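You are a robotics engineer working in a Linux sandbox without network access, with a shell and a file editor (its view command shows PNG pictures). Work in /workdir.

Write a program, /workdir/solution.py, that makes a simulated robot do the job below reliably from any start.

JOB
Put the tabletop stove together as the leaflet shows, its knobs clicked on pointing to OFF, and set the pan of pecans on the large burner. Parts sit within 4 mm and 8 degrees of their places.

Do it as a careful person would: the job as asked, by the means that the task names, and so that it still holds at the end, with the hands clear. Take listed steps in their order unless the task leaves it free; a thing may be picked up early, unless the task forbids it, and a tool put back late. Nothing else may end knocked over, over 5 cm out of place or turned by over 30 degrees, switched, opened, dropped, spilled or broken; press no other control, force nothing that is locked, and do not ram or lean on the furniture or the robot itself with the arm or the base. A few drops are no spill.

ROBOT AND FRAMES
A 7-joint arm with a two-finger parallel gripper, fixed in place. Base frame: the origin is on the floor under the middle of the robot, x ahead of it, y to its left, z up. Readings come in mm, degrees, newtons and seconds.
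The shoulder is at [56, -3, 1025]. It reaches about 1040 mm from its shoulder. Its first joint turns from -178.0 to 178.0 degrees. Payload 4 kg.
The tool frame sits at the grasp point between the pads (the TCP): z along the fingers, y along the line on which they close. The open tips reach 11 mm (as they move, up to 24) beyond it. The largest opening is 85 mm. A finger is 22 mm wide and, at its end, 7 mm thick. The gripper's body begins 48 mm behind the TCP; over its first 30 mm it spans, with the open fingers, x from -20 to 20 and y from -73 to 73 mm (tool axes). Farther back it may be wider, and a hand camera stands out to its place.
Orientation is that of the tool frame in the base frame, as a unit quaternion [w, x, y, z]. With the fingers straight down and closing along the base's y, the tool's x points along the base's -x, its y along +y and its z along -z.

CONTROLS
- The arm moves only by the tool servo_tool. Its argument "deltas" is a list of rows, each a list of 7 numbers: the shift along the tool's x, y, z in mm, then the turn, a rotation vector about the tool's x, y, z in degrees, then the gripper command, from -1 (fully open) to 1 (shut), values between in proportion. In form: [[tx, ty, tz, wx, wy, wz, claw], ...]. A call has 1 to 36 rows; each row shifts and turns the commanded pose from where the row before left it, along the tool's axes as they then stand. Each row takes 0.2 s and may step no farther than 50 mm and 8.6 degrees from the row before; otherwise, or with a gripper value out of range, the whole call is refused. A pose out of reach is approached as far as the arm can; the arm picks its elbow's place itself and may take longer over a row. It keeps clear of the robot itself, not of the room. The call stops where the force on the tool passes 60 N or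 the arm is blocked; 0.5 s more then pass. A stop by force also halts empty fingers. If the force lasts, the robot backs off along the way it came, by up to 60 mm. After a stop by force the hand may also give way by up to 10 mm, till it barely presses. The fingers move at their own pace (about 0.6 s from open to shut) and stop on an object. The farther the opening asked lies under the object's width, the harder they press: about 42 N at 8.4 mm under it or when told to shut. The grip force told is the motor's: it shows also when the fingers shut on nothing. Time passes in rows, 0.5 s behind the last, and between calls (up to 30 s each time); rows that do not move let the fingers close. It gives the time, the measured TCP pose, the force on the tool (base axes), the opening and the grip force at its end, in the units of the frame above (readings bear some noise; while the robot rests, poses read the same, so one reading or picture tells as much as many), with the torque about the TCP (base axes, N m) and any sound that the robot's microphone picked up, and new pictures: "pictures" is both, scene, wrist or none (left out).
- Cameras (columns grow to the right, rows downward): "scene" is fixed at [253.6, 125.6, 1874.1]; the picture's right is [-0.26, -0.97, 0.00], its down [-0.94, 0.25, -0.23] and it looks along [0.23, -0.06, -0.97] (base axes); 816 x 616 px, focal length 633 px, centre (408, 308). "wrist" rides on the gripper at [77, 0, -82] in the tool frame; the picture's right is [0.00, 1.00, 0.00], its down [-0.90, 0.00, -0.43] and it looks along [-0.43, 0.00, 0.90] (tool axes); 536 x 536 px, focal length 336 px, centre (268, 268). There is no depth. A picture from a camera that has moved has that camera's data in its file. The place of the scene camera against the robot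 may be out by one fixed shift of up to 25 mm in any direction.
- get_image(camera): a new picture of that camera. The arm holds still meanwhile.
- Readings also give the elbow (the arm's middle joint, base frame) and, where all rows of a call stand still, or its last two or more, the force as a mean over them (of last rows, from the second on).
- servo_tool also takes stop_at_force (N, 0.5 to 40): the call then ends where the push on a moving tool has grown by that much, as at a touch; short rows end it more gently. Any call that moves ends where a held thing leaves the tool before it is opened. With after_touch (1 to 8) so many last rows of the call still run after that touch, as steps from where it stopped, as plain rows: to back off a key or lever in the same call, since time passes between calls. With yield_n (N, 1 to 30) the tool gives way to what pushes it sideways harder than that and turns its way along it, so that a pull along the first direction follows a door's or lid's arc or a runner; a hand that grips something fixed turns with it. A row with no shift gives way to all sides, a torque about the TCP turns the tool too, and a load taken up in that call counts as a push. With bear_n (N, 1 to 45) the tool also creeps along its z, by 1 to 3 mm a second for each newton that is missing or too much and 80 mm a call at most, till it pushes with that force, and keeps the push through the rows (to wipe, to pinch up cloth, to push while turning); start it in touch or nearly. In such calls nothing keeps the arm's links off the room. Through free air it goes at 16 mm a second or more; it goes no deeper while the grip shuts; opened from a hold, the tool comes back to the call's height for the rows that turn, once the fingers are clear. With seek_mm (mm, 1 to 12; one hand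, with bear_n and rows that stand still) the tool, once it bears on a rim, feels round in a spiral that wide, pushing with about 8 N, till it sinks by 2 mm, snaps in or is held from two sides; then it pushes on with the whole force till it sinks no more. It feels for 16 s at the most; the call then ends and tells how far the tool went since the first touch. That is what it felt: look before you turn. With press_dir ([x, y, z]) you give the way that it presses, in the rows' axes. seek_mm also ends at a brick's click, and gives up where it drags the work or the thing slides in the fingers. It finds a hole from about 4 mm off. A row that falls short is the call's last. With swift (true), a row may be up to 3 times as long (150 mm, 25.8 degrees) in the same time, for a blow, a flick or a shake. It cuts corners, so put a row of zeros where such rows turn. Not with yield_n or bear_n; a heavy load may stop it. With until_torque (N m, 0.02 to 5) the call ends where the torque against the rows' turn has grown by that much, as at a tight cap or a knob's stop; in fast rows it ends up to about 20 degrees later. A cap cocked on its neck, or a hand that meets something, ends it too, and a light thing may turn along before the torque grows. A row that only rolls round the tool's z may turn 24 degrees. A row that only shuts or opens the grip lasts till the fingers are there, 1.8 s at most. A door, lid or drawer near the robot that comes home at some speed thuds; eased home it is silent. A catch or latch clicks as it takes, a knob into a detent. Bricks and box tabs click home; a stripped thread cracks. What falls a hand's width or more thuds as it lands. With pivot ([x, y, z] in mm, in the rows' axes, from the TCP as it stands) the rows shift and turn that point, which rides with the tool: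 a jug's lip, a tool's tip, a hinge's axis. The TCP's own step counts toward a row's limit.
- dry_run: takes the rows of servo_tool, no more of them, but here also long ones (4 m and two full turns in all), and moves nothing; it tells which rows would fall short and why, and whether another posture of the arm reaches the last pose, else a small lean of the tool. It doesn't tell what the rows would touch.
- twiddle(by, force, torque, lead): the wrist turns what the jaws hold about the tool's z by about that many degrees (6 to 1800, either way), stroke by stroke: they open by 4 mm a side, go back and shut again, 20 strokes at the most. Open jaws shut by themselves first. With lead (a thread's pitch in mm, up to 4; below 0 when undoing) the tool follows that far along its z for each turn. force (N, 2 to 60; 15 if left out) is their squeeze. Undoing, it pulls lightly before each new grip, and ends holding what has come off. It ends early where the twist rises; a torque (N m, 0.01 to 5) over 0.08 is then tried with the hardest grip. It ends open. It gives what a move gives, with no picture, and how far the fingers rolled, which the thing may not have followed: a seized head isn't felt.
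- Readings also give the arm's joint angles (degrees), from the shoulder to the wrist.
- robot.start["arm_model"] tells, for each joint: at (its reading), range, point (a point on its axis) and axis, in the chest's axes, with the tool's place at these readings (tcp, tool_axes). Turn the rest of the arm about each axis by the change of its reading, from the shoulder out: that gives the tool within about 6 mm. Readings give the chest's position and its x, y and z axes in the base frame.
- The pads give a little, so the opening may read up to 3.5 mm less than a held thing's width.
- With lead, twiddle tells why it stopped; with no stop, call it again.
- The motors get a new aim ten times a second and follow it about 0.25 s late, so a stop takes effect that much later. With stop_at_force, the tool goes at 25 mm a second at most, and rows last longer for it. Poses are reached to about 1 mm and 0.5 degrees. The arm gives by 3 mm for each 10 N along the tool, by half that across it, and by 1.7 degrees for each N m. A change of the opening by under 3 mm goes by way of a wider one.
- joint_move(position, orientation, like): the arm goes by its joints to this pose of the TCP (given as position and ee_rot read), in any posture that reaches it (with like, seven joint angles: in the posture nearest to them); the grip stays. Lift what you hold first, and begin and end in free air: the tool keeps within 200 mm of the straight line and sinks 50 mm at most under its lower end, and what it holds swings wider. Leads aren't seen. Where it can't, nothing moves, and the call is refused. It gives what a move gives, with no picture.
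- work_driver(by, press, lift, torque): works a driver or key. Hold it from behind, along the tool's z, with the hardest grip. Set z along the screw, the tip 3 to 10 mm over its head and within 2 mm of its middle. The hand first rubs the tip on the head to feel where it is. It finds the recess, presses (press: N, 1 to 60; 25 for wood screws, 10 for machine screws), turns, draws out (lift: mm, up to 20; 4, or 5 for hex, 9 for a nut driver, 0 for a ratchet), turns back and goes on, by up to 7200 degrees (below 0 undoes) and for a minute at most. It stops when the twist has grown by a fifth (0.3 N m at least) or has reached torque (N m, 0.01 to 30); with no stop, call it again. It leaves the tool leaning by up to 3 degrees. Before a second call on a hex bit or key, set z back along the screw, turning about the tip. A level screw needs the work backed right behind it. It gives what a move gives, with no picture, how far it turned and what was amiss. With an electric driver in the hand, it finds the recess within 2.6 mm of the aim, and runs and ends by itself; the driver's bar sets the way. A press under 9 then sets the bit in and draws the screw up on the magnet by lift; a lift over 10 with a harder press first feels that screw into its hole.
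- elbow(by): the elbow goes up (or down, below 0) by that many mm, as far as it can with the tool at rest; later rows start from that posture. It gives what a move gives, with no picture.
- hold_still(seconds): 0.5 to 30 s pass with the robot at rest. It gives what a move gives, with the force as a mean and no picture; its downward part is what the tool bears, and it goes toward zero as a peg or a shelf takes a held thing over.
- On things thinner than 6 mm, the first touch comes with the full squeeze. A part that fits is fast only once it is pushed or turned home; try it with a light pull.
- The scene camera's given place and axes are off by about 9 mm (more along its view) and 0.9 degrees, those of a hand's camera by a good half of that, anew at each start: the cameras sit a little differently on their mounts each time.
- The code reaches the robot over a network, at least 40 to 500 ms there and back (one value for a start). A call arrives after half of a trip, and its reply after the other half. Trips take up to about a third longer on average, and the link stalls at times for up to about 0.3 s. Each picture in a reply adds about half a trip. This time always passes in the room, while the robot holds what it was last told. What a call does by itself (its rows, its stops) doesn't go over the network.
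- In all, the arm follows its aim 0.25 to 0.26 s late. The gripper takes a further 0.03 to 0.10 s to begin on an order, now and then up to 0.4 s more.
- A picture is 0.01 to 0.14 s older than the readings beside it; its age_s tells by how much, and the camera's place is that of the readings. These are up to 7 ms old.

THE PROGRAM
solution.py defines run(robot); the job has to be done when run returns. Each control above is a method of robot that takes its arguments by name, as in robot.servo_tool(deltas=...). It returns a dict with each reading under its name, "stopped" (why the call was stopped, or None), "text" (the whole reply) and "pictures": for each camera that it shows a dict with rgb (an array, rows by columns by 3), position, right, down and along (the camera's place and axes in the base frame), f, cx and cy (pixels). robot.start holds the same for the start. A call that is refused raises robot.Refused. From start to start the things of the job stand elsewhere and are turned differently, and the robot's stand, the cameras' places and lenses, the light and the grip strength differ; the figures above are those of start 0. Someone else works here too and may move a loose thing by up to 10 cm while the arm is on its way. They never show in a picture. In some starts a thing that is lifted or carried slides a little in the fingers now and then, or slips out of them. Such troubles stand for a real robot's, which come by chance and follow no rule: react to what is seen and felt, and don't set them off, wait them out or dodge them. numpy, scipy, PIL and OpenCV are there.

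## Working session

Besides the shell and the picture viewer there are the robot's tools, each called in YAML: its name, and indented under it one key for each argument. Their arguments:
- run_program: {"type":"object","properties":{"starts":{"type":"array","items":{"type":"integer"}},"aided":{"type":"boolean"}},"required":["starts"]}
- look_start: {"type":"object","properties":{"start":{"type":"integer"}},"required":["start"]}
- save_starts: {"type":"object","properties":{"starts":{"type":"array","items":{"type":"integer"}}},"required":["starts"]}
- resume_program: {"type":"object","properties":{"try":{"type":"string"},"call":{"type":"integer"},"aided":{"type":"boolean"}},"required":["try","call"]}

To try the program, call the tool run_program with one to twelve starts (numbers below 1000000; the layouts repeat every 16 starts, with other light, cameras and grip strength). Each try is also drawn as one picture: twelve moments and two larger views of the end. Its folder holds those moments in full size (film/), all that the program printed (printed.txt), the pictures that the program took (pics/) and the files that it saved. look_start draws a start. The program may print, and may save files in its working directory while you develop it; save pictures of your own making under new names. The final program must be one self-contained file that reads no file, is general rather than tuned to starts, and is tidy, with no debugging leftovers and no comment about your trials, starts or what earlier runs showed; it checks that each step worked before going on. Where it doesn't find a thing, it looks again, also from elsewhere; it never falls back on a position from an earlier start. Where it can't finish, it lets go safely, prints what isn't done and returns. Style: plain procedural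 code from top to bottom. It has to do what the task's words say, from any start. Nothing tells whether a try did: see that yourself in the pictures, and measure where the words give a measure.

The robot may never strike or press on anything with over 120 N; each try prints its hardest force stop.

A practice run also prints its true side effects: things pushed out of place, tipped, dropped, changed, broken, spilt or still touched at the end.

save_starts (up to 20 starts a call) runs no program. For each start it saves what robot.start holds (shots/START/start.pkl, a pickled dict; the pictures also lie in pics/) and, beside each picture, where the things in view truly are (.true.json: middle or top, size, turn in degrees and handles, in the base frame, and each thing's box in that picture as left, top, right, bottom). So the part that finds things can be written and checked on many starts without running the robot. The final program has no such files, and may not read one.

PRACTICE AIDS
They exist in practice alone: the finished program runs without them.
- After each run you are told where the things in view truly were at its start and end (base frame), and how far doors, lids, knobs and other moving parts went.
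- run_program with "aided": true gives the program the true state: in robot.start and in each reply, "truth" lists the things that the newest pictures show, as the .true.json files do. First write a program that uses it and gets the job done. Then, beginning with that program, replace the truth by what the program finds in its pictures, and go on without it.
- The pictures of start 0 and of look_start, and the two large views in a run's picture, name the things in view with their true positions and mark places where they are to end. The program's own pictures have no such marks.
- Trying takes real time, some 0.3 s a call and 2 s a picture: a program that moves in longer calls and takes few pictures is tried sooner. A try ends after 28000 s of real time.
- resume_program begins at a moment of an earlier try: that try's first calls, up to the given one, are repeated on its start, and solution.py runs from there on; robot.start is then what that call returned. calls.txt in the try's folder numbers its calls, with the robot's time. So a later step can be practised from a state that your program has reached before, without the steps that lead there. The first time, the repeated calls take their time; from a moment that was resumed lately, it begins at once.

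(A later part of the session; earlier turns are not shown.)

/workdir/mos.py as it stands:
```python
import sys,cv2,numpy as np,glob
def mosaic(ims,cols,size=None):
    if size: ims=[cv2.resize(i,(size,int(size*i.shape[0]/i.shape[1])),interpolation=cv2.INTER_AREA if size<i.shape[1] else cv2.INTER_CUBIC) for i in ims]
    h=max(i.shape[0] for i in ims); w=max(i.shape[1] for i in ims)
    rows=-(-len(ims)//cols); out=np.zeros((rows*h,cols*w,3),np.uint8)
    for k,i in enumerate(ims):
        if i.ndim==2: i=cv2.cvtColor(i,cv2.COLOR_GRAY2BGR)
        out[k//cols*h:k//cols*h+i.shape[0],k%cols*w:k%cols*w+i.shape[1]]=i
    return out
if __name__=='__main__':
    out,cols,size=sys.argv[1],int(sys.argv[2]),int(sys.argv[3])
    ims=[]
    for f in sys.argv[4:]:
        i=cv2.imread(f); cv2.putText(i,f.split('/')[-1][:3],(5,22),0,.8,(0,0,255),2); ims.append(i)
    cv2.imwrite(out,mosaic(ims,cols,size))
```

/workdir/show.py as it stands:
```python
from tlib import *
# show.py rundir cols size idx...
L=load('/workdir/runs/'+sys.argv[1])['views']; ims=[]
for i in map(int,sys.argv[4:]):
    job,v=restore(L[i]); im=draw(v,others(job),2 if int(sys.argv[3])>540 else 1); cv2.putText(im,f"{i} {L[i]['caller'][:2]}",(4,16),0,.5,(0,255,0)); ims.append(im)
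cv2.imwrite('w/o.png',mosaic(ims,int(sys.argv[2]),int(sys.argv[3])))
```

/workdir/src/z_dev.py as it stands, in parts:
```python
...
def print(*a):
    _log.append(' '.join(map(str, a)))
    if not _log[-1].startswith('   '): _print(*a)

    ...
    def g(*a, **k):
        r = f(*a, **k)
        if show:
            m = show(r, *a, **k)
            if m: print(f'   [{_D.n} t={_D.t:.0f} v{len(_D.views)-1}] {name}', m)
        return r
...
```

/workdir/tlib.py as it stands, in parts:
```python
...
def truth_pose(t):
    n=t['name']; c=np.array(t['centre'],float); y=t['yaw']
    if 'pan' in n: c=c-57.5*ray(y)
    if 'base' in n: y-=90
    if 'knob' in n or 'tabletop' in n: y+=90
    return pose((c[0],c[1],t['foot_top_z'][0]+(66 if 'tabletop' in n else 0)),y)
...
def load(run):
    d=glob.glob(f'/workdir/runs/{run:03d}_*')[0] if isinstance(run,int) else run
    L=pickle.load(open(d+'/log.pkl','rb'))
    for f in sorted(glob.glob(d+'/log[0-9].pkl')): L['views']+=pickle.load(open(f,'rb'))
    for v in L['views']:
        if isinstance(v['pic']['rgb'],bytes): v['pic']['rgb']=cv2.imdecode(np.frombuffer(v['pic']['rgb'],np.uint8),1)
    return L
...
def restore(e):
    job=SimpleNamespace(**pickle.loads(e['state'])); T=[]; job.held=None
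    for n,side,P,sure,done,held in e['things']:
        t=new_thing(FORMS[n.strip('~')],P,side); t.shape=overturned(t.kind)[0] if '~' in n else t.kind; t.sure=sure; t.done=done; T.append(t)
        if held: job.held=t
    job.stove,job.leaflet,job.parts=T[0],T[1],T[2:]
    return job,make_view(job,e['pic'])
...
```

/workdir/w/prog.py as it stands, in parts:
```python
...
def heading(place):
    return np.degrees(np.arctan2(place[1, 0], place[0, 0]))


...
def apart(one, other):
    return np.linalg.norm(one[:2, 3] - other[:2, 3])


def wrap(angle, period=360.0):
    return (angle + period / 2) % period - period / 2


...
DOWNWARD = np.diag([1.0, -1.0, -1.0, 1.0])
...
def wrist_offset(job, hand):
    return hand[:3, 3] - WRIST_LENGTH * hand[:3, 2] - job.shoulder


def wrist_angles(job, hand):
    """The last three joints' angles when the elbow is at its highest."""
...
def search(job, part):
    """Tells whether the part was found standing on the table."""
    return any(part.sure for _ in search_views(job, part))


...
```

```bash
cd /workdir; cat t_nc2.py; sed -n 66,82p runs/019_start10/dev.txt | cut -c1-200; cat > t_calls.py <<'E'
from tlib import *
L=load('/workdir/runs/'+sys.argv[1])['calls']
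for i in range(int(sys.argv[2]),int(sys.argv[3])):
    n,k,r=L[i]
    print(i+1,n,len(k.get('deltas',[])),np.sum(k.get('deltas',[[0]]),0).round(0),r.get('position'),r.get('joint angles'),r.get('stopped'), r['text'][:int(sys.argv[4])] if len(sys.argv)>4 else '')
E
python3 t_calls.py 019_start10 192 204
```

```text
from tlib import *
run,a,b=sys.argv[1],int(sys.argv[2]),int(sys.argv[3])
C=load('runs/'+run)['calls']
for i in range(a-1,b):
    name,k,r=C[i]
    if name=='get_image': continue
    print(i+1,name,len(k.get('deltas',[])),k.get('stop_at_force',''),r['position'],r.get('joint angles'),'elbow',r.get('elbow'),r['stopped'],'|',r['text'].split('\n')[0][:200])
   [166 t=466 v53] lower 0.2 True off [-0.7 -0.5  0.2 -0.2  0.3 -0.1] 
   [169 t=470 v54] sits_at True sc 0.83 [ 0.2 -0.1  0.   0.1 -0.   0. ] grate
   [172 t=479 v55] plan_grasp knob [307.9 239.8 740.1] h-23.2 l0.0 pick [-97.3  -0.   -0. ] room 19 strain 5 | place [-45.   0.   0.] room 16 strain 1
   [178 t=495 v57] stands_at True sc 0.82 knob
   [183 t=505 v58] measure_held True sc 0.55 slide [ 0.4  0.2 -1.6 -0.1 -0.4  8.4] op 37.6
   [187 t=509 v59] measure_held True sc 0.63 slide [ 1.2  0.1  0.5 -0.6 -0.1  8.7] op 37.6
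   [189 t=516] ! stopped in row 18: the force on the tool changed by as much as was asked; the commanded pose now lies on the row's line, as far along as the tool got snap [340.3, 80.9, 836.9] 37.6 [2
   [189 t=516 v59] lower 0.6 True off [ 0.8  0.4  0.6 -0.3 -0.1 -0.1] snap
   [192 t=520 v60] sits_at True sc 0.90 [0.6 0.2 1.9 0.7 0.7 0.8] knob
   [195 t=528 v61] plan_grasp knob [ 413.1 -268.8  740.1] h-60.5 l0.0 pick [-53.2  -0.   -0. ] room 15 strain 2 | place [-6.2  0.   0. ] room 16 strain 0
Again: the arm has not reached its pose.
   [199 t=539 v62] stove_near sc 0.83 [439.1 -17.9 806.1] h1.0 l0.0
   [199 t=539 v62] stands_at True sc 0.86 grate
   [199 t=539 v62] stands_at True sc 0.85 grate
   [199 t=539 v62] stands_at True sc 0.90 knob
   [199 t=539 v62] review [439.3 -17.8 806.1] h1.0 l0.0 [1, 1, 1, 1, 1, 1, 1, 1, 1, 0, 0]
   [211 t=570 v66] best_lie knob spot [ 412.9 -268.7  752.1] -> [ 413.  -268.8  739.4] h0.2 l0.3 sc 0.83 hits 281
193 servo_tool 21 [229. 221.  50.   1.  18.  -0. -21.] [375.4, -240.4, 899.8] [-15.7, 14.0, 26.4, 126.6, -18.0, 24.2, 18.7] None 
194 servo_tool 9 [-20.  -0.  62.  -0.   0.   0.  -9.] [379.4, -238.2, 851.1] [-34.3, 20.5, 6.8, 130.8, -31.3, 11.9, 33.1] None 
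195 get_image 0 [0] None None None 
196 servo_tool 7 [ 10.  -1. -29.   0.   0.   0.  -2.] [377.3, -239.7, 865.8] [-20.1, 18.7, 21.6, 129.4, -27.5, 16.9, 27.4] None 
197 servo_tool 7 [ 14.  -0. -42.   0.   0.   0.  -2.] [377.6, -239.1, 910.8] [-11.9, 12.8, 30.2, 125.9, -17.4, 26.1, 17.6] None 
198 servo_tool 19 [   9. -222. -159.   11.    0.  -33.  -19.] [419.4, -14.9, 1063.6] [13.6, -5.9, 14.1, 111.6, 2.9, 56.0, -3.2] None 
199 get_image 0 [0] None None None 
200 servo_tool 17 [ 10. 223.  66. -11.  -0.  33. -17.] [374.9, -238.8, 1004.7] [-5.7, 2.4, 33.3, 115.6, -2.7, 44.5, 3.5] None 
201 get_image 0 [0] None None None 
202 servo_tool 25 [   2.   24.  160.   16.  -20. -118.  -25.] [414.8, -255.7, 847.6] [-25.3, 30.9, 13.0, 106.6, -6.7, 41.9, 124.2] None 
203 get_image 0 [0] None None None 
204 servo_tool 7 [ -1.   0. -34.   0.   0.   0.  -7.] [416.1, -256.9, 882.0] [-24.9, 27.7, 13.4, 104.0, -5.4, 47.7, 123.2] None 
```

```bash
cd /workdir; python3 - <<'E'
from tlib import *
L=load('/workdir/runs/019_start10')
for i in (192,193,195,196):
    n,k,r=L['calls'][i]; print(r['text']); print()
job,v=restore(L['views'][61])
print(job.shoulder, job.lens)
P=job.parts[9].pose
print(wrist_angles(job,job.hand), job.joints, np.linalg.norm(wrist_offset(job,job.hand)))
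E
```

```text
t: 525.6
position: [375.4, -240.4, 899.8]
ee_rot: [0.048, 0.937, -0.315, 0.144]
contact_force: [-0.2, 0.2, 0.4]
wrist_torque: [0.0, 0.02, 0.03]
opening: 84.9
grasp_force: 0.1
joint angles: [-15.7, 14.0, 26.4, 126.6, -18.0, 24.2, 18.7]
elbow: [159.9, -34.4, 1429.9]
joints allow a turn about the tool's z of: [250.0, -240.0]
chest position: [0.1, -0.0, 1024.9]
chest axes: [[1.0, 0.0, 0.0], [0.0, 1.0, 0.0], [0.0, 0.0, 1.0]]

t: 528.0
position: [379.4, -238.2, 851.1]
ee_rot: [0.029, 0.936, -0.312, 0.163]
contact_force: [-2.2, 6.3, 33.0]
wrist_torque: [1.38, -0.75, 0.22]
opening: 87.1
grasp_force: 1.3
joint angles: [-34.3, 20.5, 6.8, 130.8, -31.3, 11.9, 33.1]
elbow: [177.9, -88.4, 1418.9]
joints allow a turn about the tool's z of: [250.0, -250.0]
chest position: [-0.4, 0.4, 1024.9]
chest axes: [[1.0, 0.0, 0.0005], [0.0, 1.0, -0.0004], [-0.0005, 0.0004, 1.0]]

t: 532.8
position: [377.3, -239.7, 865.8]
ee_rot: [0.048, 0.936, -0.317, 0.148]
contact_force: [0.0, 0.1, 0.8]
wrist_torque: [-0.01, 0.05, -0.04]
opening: 54.5
grasp_force: 0.0
joint angles: [-20.1, 18.7, 21.6, 129.4, -27.5, 16.9, 27.4]
elbow: [190.1, -49.0, 1423.0]
joints allow a turn about the tool's z of: [250.0, -250.0]
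chest position: [0.1, -0.0, 1024.9]
chest axes: [[1.0, 0.0, 0.0], [0.0, 1.0, 0.0], [0.0, 0.0, 1.0]]

t: 534.7
position: [377.6, -239.1, 910.8]
ee_rot: [0.048, 0.936, -0.317, 0.148]
contact_force: [-0.7, -0.5, 0.3]
wrist_torque: [-0.02, -0.04, 0.02]
opening: 54.5
grasp_force: 0.1
joint angles: [-11.9, 12.8, 30.2, 125.9, -17.4, 26.1, 17.6]
elbow: [151.2, -25.5, 1433.4]
joints allow a turn about the tool's z of: [240.0, -240.0]
chest position: [0.1, -0.0, 1024.9]
chest axes: [[1.0, 0.0, 0.0], [0.0, 1.0, 0.0], [0.0, 0.0, 1.0]]

[  60.1    0.  1024.9] [[ -0.    -0.9   -0.43  76.5 ]
 [  1.    -0.     0.     0.5 ]
 [ -0.    -0.43   0.9  -81.6 ]
 [  0.     0.     0.     1.  ]]
[ 19.48  10.72 -21.19] [-34.3, 20.5, 6.8, 130.8, -31.3, 11.9, 33.1] 321.42847155086463
```

```bash
cd /workdir; diff src_bak2/d_move.py src/d_move.py | head -150; grep -n "def look_down_on" -A6 src_bak2/e_job.py; python3 - <<'E'
from tlib import *
import glob,os
for d in sorted(glob.glob('/workdir/runs/01[4-9]_*')):
    if not os.path.exists(d+'/log.pkl'): continue
    try: C=pickle.load(open(d+'/log.pkl','rb'))['calls']
    except Exception as e: print(d,e); continue
    for i,(n,k,r) in enumerate(C):
        if n=='servo_tool' and np.linalg.norm(r['contact_force'])>20: print(d[-14:],i+1,r['contact_force'],r['stopped'],k.get('stop_at_force'))
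E
```

```text
5c5
< WRIST_LENGTH = 309.0
---
> UPPER_ARM, FOREARM, WRIST_LENGTH = 420.0, 314.0, 309.0
13c13
<     job.opening = reply["opening"]
---
>     job.opening, job.joints = reply["opening"], reply["joint angles"]
32a33,42
> def wrist_angles(job, hand):
>     """The last three joints' angles when the elbow is at its highest."""
>     wrist = wrist_offset(job, hand)
>     span = np.linalg.norm(wrist)
>     drop = np.arccos(np.clip((span ** 2 + FOREARM ** 2 - UPPER_ARM ** 2) / (2 * span * FOREARM), -1, 1))
>     forearm = Rotation.from_euler("ZY", [np.arctan2(wrist[1], wrist[0]), np.arccos(wrist[2] / span) + drop])
>     turn = forearm.inv() * Rotation.from_matrix(hand[:3, :3])
>     return wrap(turn.as_euler("ZYZ", degrees=True) - (0, 0, 180))
> 
> 
51,54c61,62
<     if reply["stopped"] or np.abs(miss).max() > 8:
<         job.aim = job.hand
<     else:
<         job.aim = path[-1] @ twist(0.3 * miss[:3], 0.3 * miss[3:])
---
>     short = np.abs(miss).max() > 8
>     job.aim = job.hand if reply["stopped"] or short else path[-1] @ twist(0.3 * miss[:3], 0.3 * miss[3:])
58a67,68
>     if short and not reply["stopped"]:
>         raise OutOfReach("the arm has not reached its pose")
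93a104
> @cache
129c140
<     body, margin = hand_points(max(job.opening, job.asked_opening)), 20
---
>     body, margin = hand_points(round(max(job.opening, job.asked_opening))), 20
162c173,174
<     travel(job, viewpoint(job, eye, azimuth(job, eye) if yaw is None else yaw, pitch))
---
>     with suppress(OutOfReach):
>         travel(job, viewpoint(job, eye, azimuth(job, eye) if yaw is None else yaw, pitch))
165a178,183
> def look_at(job, point, distance, turn, tilt):
>     """Looks at a point from a side of it, which is turned from the far side by so much."""
>     yaw = azimuth(job, point) + turn
>     return look(job, apply(pose(point, yaw), distance * ray(90 - tilt)[[0, 2, 1]]), yaw, 25.5 - tilt)
> 
> 
173c191
< def grips_for(form):
---
> def grips_for(form, pitches):
182,184c200,201
<     for pitch in (0, 10, -10, 20, -20, 30, 40):
<         depth = 11 if form is PAN else 0
<         height = form.tips + max(depth, 11 * abs(np.sin(np.radians(pitch))))
---
>     for pitch in pitches:
>         height = form.tips + (11 if form is PAN else ray(abs(pitch)) @ (10, 11, 0))
186c203
<                   @ pose((0, 0, depth - tip_reach(form.width))) for point, yaw, roll in holds]
---
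>                   @ pose((0, 0, 10 - tip_reach(form.width))) for point, yaw, roll in holds]
192c209,210
<     turn, pitch, _ = np.abs(hand_angles(job, hand))
---
>     turn, pitch, roll = np.abs(hand_angles(job, hand))
>     swivel, bend, spin = np.abs(wrist_angles(job, hand))
194,195c212,214
<     beyond = max(WRIST_RANGE[0] - near, far - WRIST_RANGE[1], turn - 150)
<     return 0.03 * turn + 0.3 * pitch + 0.2 * max(beyond + 25, 0) + 10 * max(beyond, 0)
---
>     beyond = max(WRIST_RANGE[0] - near, far - WRIST_RANGE[1], turn - 150, bend - 112, spin - 168)
>     return (0.03 * turn + 0.3 * np.hypot(pitch, roll) + max(swivel - 80, 0) + 0.5 * max(25 - bend, 0)
>             + 0.2 * max(beyond + 25, 0) + 10 * max(beyond, 0))
200,203c219,225
<     things = [thing for thing in others(job, part)
<               if not (thing.done and apart(thing.pose, place) < 10
<                       and {thing.shape.family, part.shape.family} & {"ring", "cap"})]
<     return room(apply(place @ grip, job.hand_points[part.shape.name]), things)
---
>     form = part.shape
>     points = apply(place @ grip, np.vstack([hand_points(form.width), hand_points(wide_opening(form))]))
>     if points[:, 2].min() < job.table - 1:
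>         return -50.0, None
>     return room(points, [thing for thing in others(job, part)
>                          if not (thing.done and apart(thing.pose, place) < 10
>                                  and {thing.shape.family, form.family} & {"ring", "cap"})])
225c247
<     options = [(strain(job, part.pose @ grip), grip) for grip in grips_for(part.shape)]
---
>     options = [(strain(job, part.pose @ grip), grip) for grip in grips_for(part.shape, range(-30, 41, 10))]
235a258,286
> def lean_left(part, place):
>     """How far from upright the part is with the frame of its present shape at this place."""
>     return lean(place) if part.shape is part.kind else 180 - lean(place)
> 
> 
> def plan_righting(job, part):
>     """The grip with which the hand, by pitching, can bring a fallen part nearest to upright."""
>     pitches, best, least = [hand_pose((0, 0, 0), 0, pitch) for pitch in range(-50, 71, 10)], None, np.inf
>     for grip in grips_for(part.shape, range(-70, 71, 5)):
>         cost = strain(job, part.pose @ grip) + max(min(lean_left(part, hand @ inverse(grip))
>                                                        for hand in pitches), 10)
>         if cost < least:
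>             cost += crowding(hand_room(job, part, part.pose, grip)[0])
>         if cost < least:
>             best, least = grip, cost
>     return best
> 
> 
> def righting_goals(job, part):
>     """Poses in which the held part touches a free spot of the table, the more upright the cheaper."""
>     goals, spots = [], free_spots(job, part)[::4]
>     for pitch in range(-54, 75, 3):
>         tipped = hand_pose((0, 0, 0), 0, pitch) @ inverse(job.grip)
>         tipped[:3, 3] -= (*apply(tipped, UP * part.shape.top / 2)[:2], lowest(part.shape, tipped))
>         goals += [(pose(spot[:3, 3], yaw) @ tipped, cost + max(lean_left(part, tipped), 10))
>                   for spot, cost in spots for yaw in range(0, 360, 20)]
>     return sorted(goals, key=lambda goal: goal[1])
> 
> 
251c302
<     outline, spots = skin(part.shape.solids, 15), []
---
>     outline, spots = skin(part.shape.solids, 15) * (1, 1, 0), []
253,262c304,312
<     table = cv2.convexHull(job.table_points[:, :2].astype(np.float32))
<     for x, y in np.mgrid[-400:401:40, -400:401:40].reshape(2, -1).T:
<         for yaw in (0, 90, 180, 270):
<             spot = pose((part.pose[0, 3] + x, part.pose[1, 3] + y, job.table), heading(part.pose) + yaw)
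<             points = apply(spot, outline)
<             if all(cv2.pointPolygonTest(table, tuple(point[:2]), False) > 0 for point in points[::5]):
<                 gap = room(points * (1, 1, 0) + UP * job.table, things)[0]
<                 if gap > 10:
<                     spots.append((spot, 0.03 * np.hypot(x, y) + max(45 - gap, 0)))
<     return sorted(spots, key=lambda spot: spot[1])[:40]
---
>     for x, y in np.mgrid[-420:421:30, -420:421:30].reshape(2, -1).T:
>         middle = (part.pose[0, 3] + x, part.pose[1, 3] + y)
>         inside = cv2.pointPolygonTest(job.table_area, middle, True) - min(part.shape.radius, 80)
>         for yaw in (0, 90, 180, 270) if inside > -10 else ():
>             spot = pose((*middle, job.table), heading(part.pose) + yaw)
>             gap = min(room(apply(spot, outline), things)[0], inside + 20)
>             if gap > 8:
>                 spots.append((spot, 0.03 * np.hypot(x, y) + 0.5 * max(70 - gap, 0)))
>     return sorted(spots, key=lambda spot: spot[1])[:48]
98:def look_down_on(job, part, x=0, y=0):
99-    return look(job, part.pose[:3, 3] + (x, y, 170 + 1.4 * part.shape.radius))
100-
101-
102-def locate(job, part):
103-    """Measures a part, with its notch, pointer or handle, from right above."""
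104-    for x, y in ((0, 0), (0, 0), (-30, 30), (30, -30), (-30, -30)):
ns/019_start10 194 [-2.2, 6.3, 33.0] None None
ns/019_start10 214 [-1.5, 7.4, 41.3] None None
ns/019_start10 234 [-2.3, 4.1, 35.2] None None
ns/019_start10 256 [-4.8, 5.5, 33.0] None None
ns/019_start10 276 [-2.6, 6.8, 33.2] None None
ns/019_start10 296 [0.9, 5.4, 36.3] None None
ns/019_start10 318 [-5.4, 6.9, 30.8] None None
ns/019_start10 338 [-1.1, 4.4, 30.8] None None
ns/019_start10 358 [-5.4, 3.9, 38.8] None None
ns/019_start10 380 [-2.9, 6.8, 28.9] None None
ns/019_start10 400 [-1.8, 6.3, 31.2] None None
ns/019_start10 451 [-2.4, 5.1, 35.0] None None
```

```bash
cd /workdir; sed -n 18,44p runs/019_start112/dev.txt | cut -c1-200; python3 - <<'E'
from tlib import *
L=load('/workdir/runs/019_start112')
for i in range(20,46):
    n,k,r=L['calls'][i]
    if n!='get_image': print(i+1,len(k['deltas']),k.get('stop_at_force'),r['position'],r['contact_force'],r['wrist_torque'],r['opening'],r['grasp_force'],r['stopped'])
    else: print(i+1,[(t['centre'],t['yaw'],t['tilt']) for t in r['truth'] if 'large burner base' in t['name']])
E
python3 show.py 019_start112 4 400 10 11 12 13
```

```text
      knob [ 471.3 -348.9  740.8] h-0.0 l0.0 0.00
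      knob [513.6 430.7 740.8] h-0.0 l0.0 0.00
      pan [ 796.8 -164.   740.8] h93.4 l0.0 0.00
   [18 t=72 v8] plan_grasp large burner base [514.4 294.1 740.8] h76.0 l0.0 pick [-137.   -0.   -0.] room 19 strain 7 | place [-6.3 -0.  -0. ] room 36 strain 0
   [23 t=92 v10] stands_at True sc 0.73 large burner base
   [28 t=105 v11] measure_held True sc 0.84 slide [-1.2 -0.6 -1.8  0.1 -0.3 -0.1] op 57.8
   [30 t=111 v11] lower 7.9 False off [-1.1 -0.4  7.9 -0.1  0.1 -0.1] 
   [33 t=115 v12] measure_held True sc 0.90 slide [  5.5  -0.5  -1.3  -0.2 -20.1  -0. ] op 57.8
   [37 t=121 v13] measure_held True sc 0.85 slide [  5.8  -0.7  -1.6  -0.2 -20.1  -0. ] op 57.8
   [39 t=126 v13] lower 18.7 False off [-0.9  0.6 18.7  0.1 -0.3 -0. ] 
   [42 t=130 v14] measure_held True sc 0.88 slide [  5.9  -0.7  -1.5  -0.1 -20.9  -0. ] op 57.8
   [44 t=135 v14] lower 19.4 False off [ 0.4  0.3 19.4 -0.   0.3  0.1] 
Again: the large burner base does not go home.
   [48 t=160] release at [520.9 238.8 743.4] h-120.1 l8.7 left 9 low 0.9 [32.6 12.2  0.1] [14.0, 43.3, -13.3, 102.0, 3.8, 25.7, 33.7]
   [50 t=164 v14] set_aside done
   [53 t=171 v15] stove_near sc 0.86 [513.8 -39.7 806.8] h0.7 l0.0
   [53 t=171 v15] review [514.2 -39.6 806.8] h0.7 l0.0 [0, 0, 0, 0, 0, 0, 0, 0, 0, 0, 0]
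   [61 t=202 v19] best_lie large burner base spot [521.  238.5 753.8] -> [521.2 238.6 740.7] h0.0 l0.3 sc 0.77 hits 501
   [63 t=220 v20] plan_grasp large burner base [521.  238.2 740.7] h-129.6 l0.0 pick [33.1  0.   0. ] room 25 strain 1 | place [ 3.7 -0.  -0. ] room 31 strain 0
   [68 t=234 v22] stands_at True sc 0.77 large burner base
   [73 t=245 v23] measure_held True sc 0.94 slide [ 0.6 -1.  -0.1 -0.9 -0.3  0. ] op 57.3
   [75 t=252 v23] lower -0.3 True off [-0.3 -0.2 -0.3 -0.2 -0.1 -0.1] 
   [78 t=257 v24] sits_at True sc 0.85 [-0.2  0.  -0.3 -0.  -0.2 -0. ] large burner base
   [80 t=263 v25] plan_grasp small burner base [ 527.  -432.2  740.8] h169.5 l0.0 pick [22.3 -0.  -0. ] room 54 strain 1 | place [ 6.4 -0.  -0. ] room 22 strain 0
   [85 t=276 v27] stands_at True sc 0.87 small burner base
   [90 t=287 v28] measure_held True sc 0.88 slide [ 0.9 -1.2 -1.6 -0.4  0.   0. ] op 43.5
   [92 t=295 v28] lower -0.1 True off [-0.4 -0.2 -0.1  0.1  0.1  0.1] 
21 12 5 [514.3, 293.9, 798.4] [0.2, 0.3, -0.1] [-0.02, -0.02, 0.03] 74.0 0.1 None
22 11 5 [514.2, 294.9, 773.6] [-0.2, 0.5, -0.4] [-0.01, -0.02, 0.01] 74.0 0.0 None
23 [([515.0, 293.0, 753.0], 166.0, 0)]
24 3 None [514.1, 294.4, 773.4] [0.4, 0.6, 1.4] [0.02, -0.01, -0.02] 58.2 29.6 None
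25 13 None [514.8, 294.2, 894.5] [0.4, 0.1, 0.0] [0.0, -0.01, -0.01] 58.2 30.0 None
26 21 None [552.9, 60.2, 895.3] [-0.1, 0.0, -0.8] [0.03, 0.01, 0.01] 57.8 29.5 None
27 5 None [552.5, 60.2, 881.3] [-0.6, -1.0, -1.0] [0.01, 0.0, 0.01] 57.8 29.8 None
28 [([554.0, 60.0, 860.0], -94.0, 1)]
29 3 None [551.7, 59.8, 868.1] [-0.1, -0.3, -0.7] [0.01, -0.02, -0.03] 57.8 29.9 None
30 23 9 [552.6, 60.5, 848.6] [1.9, 0.4, 1.0] [-0.02, 0.04, 0.0] 57.8 29.3 stopped in row 18: the force on the tool changed by as much as was asked; the commanded pose now lies on the row's line, as far along as the tool got
31 9 None [551.9, 60.0, 896.7] [-0.1, -0.3, -1.8] [0.03, 0.01, -0.01] 57.8 29.3 None
32 5 None [551.1, 59.8, 882.4] [-0.3, -0.1, -0.7] [0.03, 0.01, -0.01] 57.8 29.4 None
33 [([550.0, 60.0, 860.0], -96.0, 20)]
34 5 None [551.0, 59.8, 896.7] [-0.3, 0.7, -1.2] [-0.02, 0.02, 0.01] 57.8 28.8 None
35 5 None [545.6, 60.6, 896.3] [-0.1, -0.5, -0.8] [-0.01, -0.02, 0.04] 57.8 29.0 None
36 5 None [546.2, 60.9, 882.2] [-0.3, 1.3, -0.5] [-0.02, 0.01, 0.01] 57.8 29.1 None
37 [([553.0, 61.0, 861.0], -96.0, 0)]
38 5 None [546.7, 60.1, 867.6] [-0.7, 0.8, -0.6] [0.0, -0.02, -0.02] 57.8 29.4 None
39 23 9 [547.9, 59.7, 859.2] [1.2, -0.2, 0.2] [0.0, 0.04, 0.01] 57.8 29.2 stopped in row 11: the force on the tool changed by as much as was asked; the commanded pose now lies on the row's line, as far along as the tool got
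40 7 None [547.0, 60.8, 897.0] [-0.5, 0.4, 0.3] [-0.02, 0.03, 0.03] 57.8 28.8 None
41 5 None [546.2, 61.0, 881.9] [-0.2, 0.6, -0.6] [0.01, 0.0, -0.01] 57.8 29.4 None
42 [([553.0, 61.0, 861.0], -96.0, 1)]
43 5 None [546.3, 60.2, 867.7] [-0.6, -0.4, -0.2] [0.0, -0.04, 0.0] 57.8 29.3 None
44 23 9 [546.0, 59.9, 859.6] [0.1, -0.5, 0.1] [0.05, 0.02, 0.03] 57.8 29.3 stopped in row 10: the force on the tool changed by as much as was asked; the commanded pose now lies on the row's line, as far along as the tool got
45 7 None [546.0, 60.9, 896.2] [-1.1, 0.3, 0.2] [0.0, 0.02, -0.01] 57.8 29.6 None
46 15 None [521.7, 237.5, 896.6] [-0.1, 0.5, -1.4] [0.01, 0.02, 0.0] 57.3 28.7 None
```

View /workdir/w/o.png

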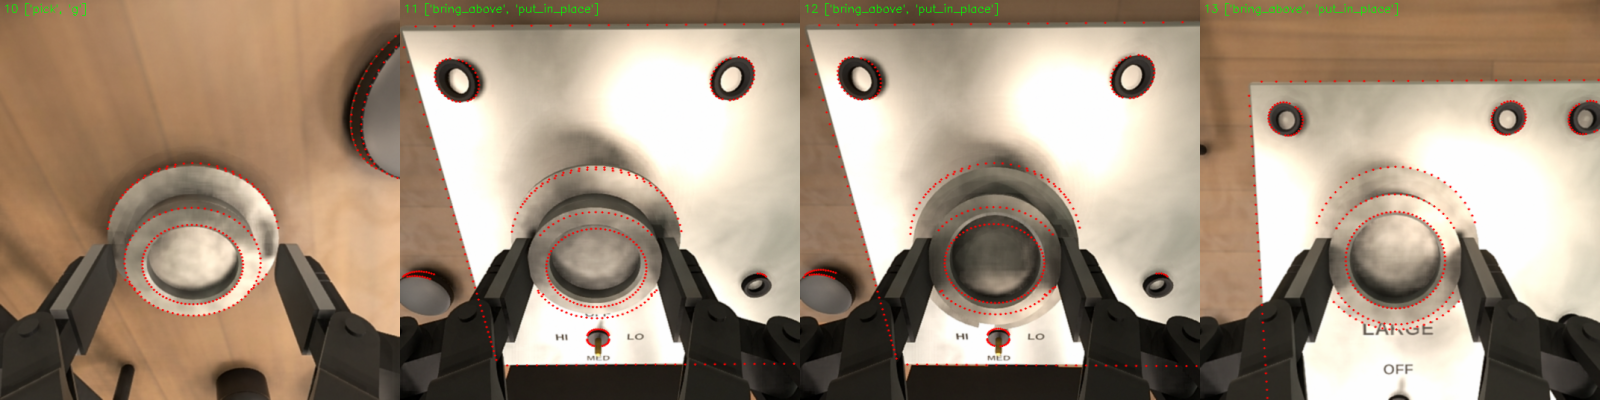

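```bash
cd /workdir; cat > t_roll.py <<'E'
from tlib import *
import os
for d in sorted(glob.glob('/workdir/runs/0[12]*_*')):
    if not os.path.exists(d+'/log.pkl'): continue
    try: V=pickle.load(open(d+'/log.pkl','rb'))['views']
    except Exception as e: continue
    last=None
    for i,e in enumerate(V):
        h=[t for t in e['things'] if t[5]]
        if h and e['truth'] and ('base' in h[0][0] or 'knob' in h[0][0]) and last!=h[0][:2]:
            n,side,P=h[0][:3]
            T=[truth_pose(t) for t in e['truth'] if t['name'].endswith(n)]
            if T:
                Q=min(T,key=lambda Q:apart(Q,P))
                st=pickle.loads(e['state']); g=st['grip']
                print(d[-14:],i,n,round(wrap(heading(Q)-heading(P)),1),'grip yaw',round(heading(g@DOWNWARD)), g[:3,3])
        last=h[0][:2] if h else None
E
python3 t_roll.py; ls -la runs/014_start139 | head -20
```

```text
ns/019_start10 11 large burner base -0.0 grip yaw 140 [ 0.74 -0.62 31.07]
ns/019_start10 16 small burner base 0.4 grip yaw 170 [ 1.49 -0.26 34.58]
ns/019_start10 58 knob 8.9 grip yaw -30 [-0.57  0.33 27.97]
s/019_start112 11 large burner base -4.6 grip yaw -180 [ 0.16 -0.   32.58]
s/019_start112 23 large burner base 0.5 grip yaw -170 [ 0.39  0.07 32.1 ]
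s/019_start112 28 small burner base 0.2 grip yaw 170 [-1.17  0.21 36.28]
s/019_start112 63 knob 2.2 grip yaw -10 [-0.52  0.09 27.38]
s/019_start112 68 knob 4.2 grip yaw 20 [-0.48 -0.17 27.98]
s/019_start121 11 large burner base -0.2 grip yaw -160 [ 0.68  0.24 31.68]
s/019_start121 16 small burner base -0.1 grip yaw 170 [ 0.49 -0.09 35.28]
s/019_start121 51 knob -0.4 grip yaw -20 [ 0.74 -0.27 27.18]
s/019_start121 56 knob 0.8 grip yaw 20 [-0.57 -0.21 27.28]
s/019_start139 11 large burner base -0.2 grip yaw -150 [ 0.37  0.21 31.63]
s/019_start139 16 small burner base -0.1 grip yaw -170 [ 1.04  0.18 33.53]
s/019_start139 68 knob -0.1 grip yaw 30 [ 0.42  0.25 27.83]
total 1432
drwxr-xr-x  2 agent agent    4096 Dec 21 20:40 .
drwxr-xr-x 47 agent agent    4096 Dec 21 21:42 ..
-rw-r--r--  1 agent agent    6082 Jan  1  1970 calls.txt
-rw-r--r--  1 agent agent    9498 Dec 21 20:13 dev.txt
-rw-r--r--  1 agent agent 1366997 Jan  1  1970 film.png
-rw-r--r--  1 agent agent     257 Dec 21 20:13 printed.txt
-rw-r--r--  1 agent agent   62734 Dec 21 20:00 solution.py
```

```bash
cd /workdir; for d in runs/01[0-4]_*; do f=$d/dev.txt; [ -f $f ] || f=$d/printed.txt; grep -E "calibrate|plan_grasp .* base|lower" $f | python3 -c "
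import sys,re,numpy as np
h=None;out=[]
for l in sys.stdin:
    m=re.search(r'calibrate \[(.*?)\] h(\S+)',l)
    if m: c=np.array(m.group(1).split(),float); h=float(m.group(2))
    m=re.search(r'plan_grasp (\w+) burner base.*place \[(.*?)\]',l)
    if m:
        s=100 if m.group(1)=='large' else -100
        a=np.radians(h); p=c[:2]+np.array([40*np.cos(a)-s*np.sin(a),40*np.sin(a)+s*np.cos(a)])
        yaw=float(m.group(2).split()[0])+np.degrees(np.arctan2(p[1],p[0]-58))-h-180
        cur=(m.group(1),round((yaw+180)%360-180,-1))
        continue
    m=re.search(r'lower (\S+) (\w+)',l)
    if m and 'cur' in dir() and cur: out.append((cur,m.group(1))); cur=None
print('$d',out)
"; done
```

```text
runs/010_start1 [(('large', np.float64(130.0)), '-0.1'), (('small', np.float64(-180.0)), '-0.4')]
runs/010_start2 [(('large', np.float64(-50.0)), '-0.1'), (('small', np.float64(20.0)), '0.1')]
runs/010_start3 [(('large', np.float64(-170.0)), '-0.5'), (('small', np.float64(-130.0)), '0.4')]
runs/010_start4 [(('large', np.float64(150.0)), '-0.1'), (('small', np.float64(-170.0)), '0.0')]
runs/010_start5 [(('large', np.float64(130.0)), '-0.6'), (('small', np.float64(170.0)), '-0.2')]
runs/010_start6 [(('large', np.float64(130.0)), '-0.3'), (('small', np.float64(170.0)), '0.3')]
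runs/010_start7 [(('large', np.float64(-170.0)), '-0.3'), (('small', np.float64(130.0)), '0.1')]
runs/010_start8 [(('large', np.float64(-150.0)), '-0.3'), (('small', np.float64(-180.0)), '-0.7')]
runs/011_start10 [(('large', np.float64(140.0)), '-0.5'), (('small', np.float64(170.0)), '0.1')]
runs/011_start11 [(('large', np.float64(-160.0)), '0.1'), (('small', np.float64(-180.0)), '0.1')]
runs/011_start12 [(('large', np.float64(-170.0)), '-0.4'), (('small', np.float64(170.0)), '-0.0')]
runs/011_start13 [(('large', np.float64(-150.0)), '0.2'), (('small', np.float64(-180.0)), '-0.3')]
runs/011_start14 []
runs/011_start15 [(('large', np.float64(130.0)), '0.1'), (('small', np.float64(-180.0)), '-0.3')]
runs/011_start9 [(('large', np.float64(-160.0)), '-0.0'), (('small', np.float64(-170.0)), '-0.1')]
runs/014_start10 [(('large', np.float64(140.0)), '-0.4'), (('small', np.float64(170.0)), '-0.8')]
runs/014_start112 [(('large', np.float64(-180.0)), '-0.4'), (('small', np.float64(170.0)), '-0.0')]
runs/014_start121 [(('large', np.float64(-160.0)), '-0.1'), (('small', np.float64(-170.0)), '-0.2')]
runs/014_start122 [(('large', np.float64(140.0)), '-0.4'), (('small', np.float64(170.0)), '-0.3')]
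runs/014_start13 [(('large', np.float64(-150.0)), '0.0'), (('small', np.float64(-180.0)), '-0.1')]
runs/014_start130 [(('large', np.float64(-50.0)), '-0.2'), (('small', np.float64(20.0)), '-0.2')]
runs/014_start139 [(('large', np.float64(-160.0)), '4.3'), (('large', np.float64(-160.0)), '-0.3'), (('small', np.float64(-180.0)), '-0.1')]
runs/014_start14 [(('large', np.float64(-150.0)), '-0.1'), (('small', np.float64(-170.0)), '-0.0')]
```

```bash
cd /workdir; for d in runs/01[0-9]_*; do f=$d/dev.txt; [ -f $f ] || f=$d/printed.txt; echo $d; grep -A8 "plan_grasp pan" $f | grep -E "plan_grasp|lower|sits_at" | cut -c1-170 | sed 's/^ *\[[^]]*\]//' ; done 2>/dev/null | head -120
```

```text
runs/010_start1
 plan_grasp pan [ 788.6 -106.9  739.5] h-90.1 l0.0 pick [-113.9    0.     5.5] room 28 strain 3 | place [33.4  0.   5.5] room 100 strain 1
 lower 6.3 off [ 1.  -1.   6.3  0.4 -0.5 -0.1] 
 lower 0.1 off [ 0.3  0.1  0.1 -0.1  0.1 -0. ] 
 sits_at True [ 0.2 -0.6  1.2 -0.2 -0.  -0. ] sure True
runs/010_start2
 plan_grasp pan [715.8 -16.8 740.3] h-97.1 l0.0 pick [ 3.4 -0.  -5.5] room 29 strain 0 | place [-20.9   0.   -5.5] room 100 strain 1
 lower -3.7 off [-0.4 -0.1 -3.7  0.1  0.1  0. ] 
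 sits_at True [-2.3 -0.   0.5  0.1  0.3 -0. ] sure True
runs/010_start3
 plan_grasp pan [ 786.3 -265.5  740.7] h27.7 l0.0 pick [76.6 -0.  -5.5] room 24 strain 7 | place [94.1  0.  -5.5] room 100 strain 3
 lower 2.2 off [ 0.6 -1.   2.2 -0.3 -0.5 -0.2] 
 sits_at True [ 0.3 -0.9  0.6  0.2 -0.1  0. ] sure True
runs/010_start4
 plan_grasp pan [ 707.4 -282.2  739.3] h-95.4 l0.0 pick [-37.4  -0.    5.5] room 23 strain 1 | place [95.8 -0.   5.5] room 100 strain 3
 lower -2.5 off [ 0.9  0.6 -2.5  0.4 -0.2 -0.1] 
 sits_at True [ 0.3 -0.3  1.4 -0.  -0.6 -0.1] sure True
runs/010_start5
 plan_grasp pan [ 731.8 -193.7  740.5] h16.8 l0.0 pick [-22.   -0.    5.5] room 37 strain 2 | place [12.2  0.   5.5] room 100 strain 0
 lower 0.7 off [ 0.6  0.7  0.7  0.3  0.  -0.1] 
 sits_at True [ 0.4 -0.3  0.4 -0.3  0.2 -0. ] sure True
runs/010_start6
 plan_grasp pan [ 733.3 -195.8  740.7] h-1.3 l0.0 pick [24.9 -0.  -5.5] room 64 strain 1 | place [74.7 -0.  -5.5] room 100 strain 2
 lower -4.5 off [-0.4  0.4 -4.5  0.1  0.1 -0.2] 
 sits_at True [-0.5  2.1  0.1  0.1  0.2 -0.2] sure True
runs/010_start7
 plan_grasp pan [759.3 -85.4 740. ] h-46.9 l0.0 pick [-35.5  -0.    5.5] room 61 strain 1 | place [54.7  0.   5.5] room 100 strain 2
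 lower 0.5 off [-0.2 -0.3  0.5  0.1  0.1 -0. ] 
 sits_at True [ 0.5 -0.8  1.  -0.5 -0.3 -0. ] sure True
runs/010_start8
 plan_grasp pan [675.8 -11.5 739.8] h-12.8 l0.0 pick [-17.8  -0.   -5.5] room 41 strain 1 | place [29.5  0.  -5.5] room 100 strain 1
 plan_grasp pan [510.9 414.9 739.8] h151.7 l0.0 pick [24.8  0.   5.5] room 82 strain 1 | place [-47.   -0.    5.5] room 100 strain 1
 lower 1.1 off [ 0.5 -1.1  1.1 -0.1 -0.2  0.2] 
 sits_at True [ 0.2 -0.8  1.  -0.2  0.4  0.2] sure True
runs/011_start10
 plan_grasp pan [ 718.  -150.6  740.4] h52.6 l0.0 pick [14.9 -0.  -5.5] room 100 strain 0 | place [-4.4  0.  -5.5] room 100 strain 0
 plan_grasp pan [517.4 322.  740.4] h64.4 l0.0 pick [-7.6 -0.  -5.5] room 100 strain 0 | place [10.8  0.  -5.5] room 100 strain 0
 plan_grasp pan [518.  325.7 740.4] h63.3 l0.0 pick [-9.  -0.  -5.5] room 100 strain 0 | place [10.8  0.  -5.5] room 100 strain 0
runs/011_start11
 plan_grasp pan [682.8 -82.2 740.7] h-68.8 l0.0 pick [-10.2  -0.    5.5] room 57 strain 0 | place [93.9  0.   5.5] room 100 strain 3
 plan_grasp pan [461.9 363.9 740.7] h-29.6 l0.0 pick [-100.5    0.    -5.5] room 100 strain 3 | place [10.2  0.  -5.5] room 100 strain 0
 lower 0.5 off [-0.3  0.4  0.5 -0.1  0.   0.1] 
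 sits_at True [ 0.2  0.   1.   0.1 -0.4  0.1] sure True
runs/011_start12
 plan_grasp pan [ 672.6 -225.9  740.1] h88.0 l0.0 pick [60.2 -0.  -5.5] room 27 strain 2 | place [ 0.3 -0.  -5.5] room 100 strain 0
 lower 4.2 off [ 0.8 -0.   4.2 -0.8  0.4  0.1] 
 lower 3.5 off [ 0.2 -0.3  3.5 -0.2 -0.  -0.2] 
 lower 4.7 off [-0.6 -0.4  4.7 -0.3  0.5  0.2] 
 plan_grasp pan [536.6 274.3 740.1] h147.6 l0.0 pick [47.4 -0.   5.5] room 67 strain 1 | place [-10.1   0.    5.5] room 100 strain 0
 lower 0.9 off [ 0.2  0.6  0.9 -0.  -0.2  0.1] 
 sits_at True [ 0.5  0.3  0.9 -0.3  0.2  0. ] sure True
runs/011_start13
 plan_grasp pan [ 842.1 -128.3  739.7] h-17.7 l0.0 pick [-19.   20.    5.5] room 29 strain 7 | place [43.  20.   5.5] room 100 strain 7
 lower 7.5 off [ 4.  -1.9  7.5  1.  -0.6 -0.3] 
 lower 12.1 off [ 3.9 -0.2 12.1  1.3 -0.4 -0.4] 
runs/011_start14
runs/011_start15
 plan_grasp pan [ 666.1 -219.3  740.6] h5.0 l0.0 pick [-14.3  -0.    5.5] room 34 strain 0 | place [18.5  0.   5.5] room 100 strain 1
 lower 1.3 off [-0.2  0.3  1.3  0.3 -0.4  0.4] 
 sits_at True [ 0.8 -0.7  1.4 -0.5 -0.6  0. ] sure True
runs/011_start9
 plan_grasp pan [710.6 -91.9 740.1] h-97.8 l0.0 pick [-40.2  -0.    5.5] room 38 strain 1 | place [102.6  -0.    5.5] room 100 strain 3
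 lower 0.9 off [-0.1 -0.3  0.9  0.5  0.2  0.1] 
 sits_at True [-0.2 -1.1  0.6  0.2  0.1  0.1] sure True
runs/014_start10
 plan_grasp pan [ 718.5 -150.6  740.1] h52.5 l0.0 pick [14.9  0.  -5.5] room 100 strain 0 | place [-4.4  0.  -5.5] room 100 strain 0
 lower 1.8 True off [ 1.  -0.1  1.8 -0.8  0.4 -0. ] 
 sits_at False sc 0.87 [ 3.1  0.9 -0.1 -0.   0.   0.5] pan
 sits_at False sc 0.95 [ 2.7  0.9 -0.   0.   0.3  0.5] pan
 plan_grasp pan [478.2  85.7 864.1] h61.4 l0.3 pick [-1.1 -0.2  5.3] room 100 strain 0 | place [-1.2  0.   5.5] room 100 strain 0
 lower 2.0 True off [ 0.4 -0.1  2.   0.4 -1.  -0.1] 
 sits_at False sc 0.97 [-0.1 -3.6  0.2 -0.1  0.   3. ] pan
 sits_at False sc 0.83 [-0.1 -3.5  0.2 -0.  -0.   0.8] pan
 plan_grasp pan [480.5  81.3 864.3] h57.7 l0.0 pick [-4.1  0.   5.5] room 100 strain 0 | place [-1.2  0.   5.5] room 100 strain 0
 lower 1.7 True off [ 1.7 -0.2  1.7  0.2 -0.9 -0.1] 
 sits_at True sc 0.96 [ 1.1 -2.5  0.2 -0.1 -0.   2. ] pan
runs/014_start112
 plan_grasp pan [ 796.9 -164.   740.6] h93.6 l0.0 pick [74.8  0.  -5.5] room 30 strain 3 | place [16.1 -0.  -5.5] room 100 strain 0
 lower 1.4 True off [ 0.7 -0.3  1.4 -0.7  0.  -0. ] 
 sits_at False sc 0.87 [ 3.3  1.   0.1  0.1 -0.   0.8] pan
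 sits_at False sc 0.84 [ 3.1  0.9  0.4 -0.   0.   1.2] pan
 plan_grasp pan [553.9  64.1 865. ] h62.9 l0.0 pick [ 2.7 -0.  -5.5] room 100 strain 0 | place [ 0.8 -0.  -5.5] room 100 strain 0
 lower 1.2 True off [-0.9 -0.2  1.2 -0.4  0.3  0.1] 
 sits_at True sc 0.89 [ 0.   1.5  0.3  0.   0.  -0.6] pan
runs/014_start121
 plan_grasp pan [710.2 -92.2 740.3] h-98.0 l0.0 pick [-40.4  -0.    5.5] room 40 strain 1 | place [102.4  -0.    5.5] room 100 strain 3
 lower 1.1 True off [-0.6  0.9  1.1  0.5  0.3 -0. ] 
 sits_at True sc 0.89 [-0.1 -0.1  0.1  0.   0.2 -0.4] pan
runs/014_start122
 plan_grasp pan [ 717.9 -152.4  739.9] h52.1 l0.0 pick [14.6  0.  -5.5] room 100 strain 0 | place [-4.7  0.  -5.5] room 100 strain 0
 lower 1.0 True off [ 0.3  0.4  1.  -0.5  0.6 -0. ] 
 sits_at True sc 0.83 [ 1.   0.5  0.1 -0.3  0.1  0. ] pan
runs/014_start13
 plan_grasp pan [ 842.2 -128.1  740. ] h-17.7 l0.0 pick [-18.9  20.    5.5] room 19 strain 7 | place [42.7 20.   5.5] room 100 strain 7
 lower 1.5 True off [ 0.9 -0.2  1.5  1.  -0.5 -0.2] 
 sits_at True sc 0.90 [-0.7 -1.5  0.3 -0.   0.1  0.6] pan
runs/014_start130
 plan_grasp pan [715.7 -16.9 740. ] h-96.9 l0.0 pick [ 3.6 -0.  -5.5] room 24 strain 0 | place [-20.7  -0.   -5.5] room 100 strain 1
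 lower 1.9 True off [ 1.8  0.9  1.9  0.1 -0.8  0.1] 
 sits_at False sc 0.79 [-1.1  3.9  0.5  0.1 -0.2 -0.3] pan
 sits_at False sc 0.92 [-1.3  3.8  0.2  0.  -0.1 -0.3] pan
 plan_grasp pan [373.6 -74.1 864.2] h-123.9 l0.1 pick [-2.8 -0.  -5.6] room 100 strain 0 | place [-6.5 -0.  -5.5] room 100 strain 0
 lower 1.7 True off [ 0.7  0.1  1.7  0.4 -0.9  0.2] 
 sits_at True sc 0.85 [-0.7 -1.4  0.1  0.1 -0.2  1. ] pan
runs/014_start139
 plan_grasp pan [682.1 -84.4 740.7] h-69.0 l0.0 pick [-10.2   0.    5.5] room 58 strain 0 | place [93.8  0.   5.5] room 100 strain 3
 plan_grasp pan [671.1 -89.2 740.7] h-66.2 l0.0 pick [-6.7  0.   5.5] room 51 strain 0 | place [93.8  0.   5.5] room 100 strain 3
 lower 1.0 True off [-1.5  0.5  1.   0.6  0.5 -0.2] 
 sits_at True sc 0.80 [-1.6 -0.7  0.2  0.1  0.1  0.4] pan
runs/014_start14
 plan_grasp pan [742.3   2.9 740.5] h-89.0 l0.0 pick [-39.9  -0.    5.5] room 31 strain 1 | place [90.  -0.   5.5] room 100 strain 3
 lower 0.9 True off [0.4 0.5 0.9 0.5 0.5 0.2] 
 sits_at True sc 0.83 [ 1.4 -0.4  0.3  0.2  0.1  0.4] pan
runs/015_start0
runs/015_start3
runs/016_start0
runs/016_start10
runs/016_start14
runs/016_start3
runs/016_start5
```

```bash
cd /workdir; python3 - <<'E'
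from tlib import *
import glob,os,collections
cnt=collections.Counter()
for d in sorted(glob.glob('/workdir/runs/0*_*')):
    if not os.path.exists(d+'/log.pkl'): continue
    try: C=pickle.load(open(d+'/log.pkl','rb'))['calls']
    except Exception as e: continue
    for i,c in enumerate(C):
        r=c[2]
        for l in r.get('text','').split('\n'):
            k=l.split(':')[0]
            if k not in ('t','position','ee_rot','contact_force','wrist_torque','opening','grasp_force','joint angles','elbow','chest position','chest axes',"joints allow a turn about the tool's z of"):
                import re
                cnt[re.sub(r'[-\d.]+','N',l)[:260]]+=1
for k,v in cnt.most_common(30): print(v,k)
E
grep -rh -i "reach\|short" runs/*/printed.txt runs/*/dev.txt | sed 's/[-0-9.]\+/N/g' | sort | uniq -c | sort -rn | head | cut -c1-300
```

```text
951 out of reach, approached as far as the arm can: row N (row N: joint N, N at its end (N is at the shoulder); short by N mm and N degrees)
741 taken
174 mean force: [N, N, N]
65 out of reach, approached as far as the arm can: row N (row N: joint N at its end (N is at the shoulder); short by N mm and N degrees)
62 stopped in row N: the force on the tool changed by as much as was asked; the commanded pose now lies on the row's line, as far along as the tool got
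45 out of reach, approached as far as the arm can: row N (row N: the arm would meet the robot's body; short by N mm and N degrees)
44 hardest press of base, trunk or arm so far: N N
10 heard: thud
7 heard: snap
3 the upper arm leant on something, up to N N
2 stopped in row N: the held thing left the tool; the commanded pose is now the measured one
1 heard: thud, thud
     24 Again: the arm has not reached its poseN
```

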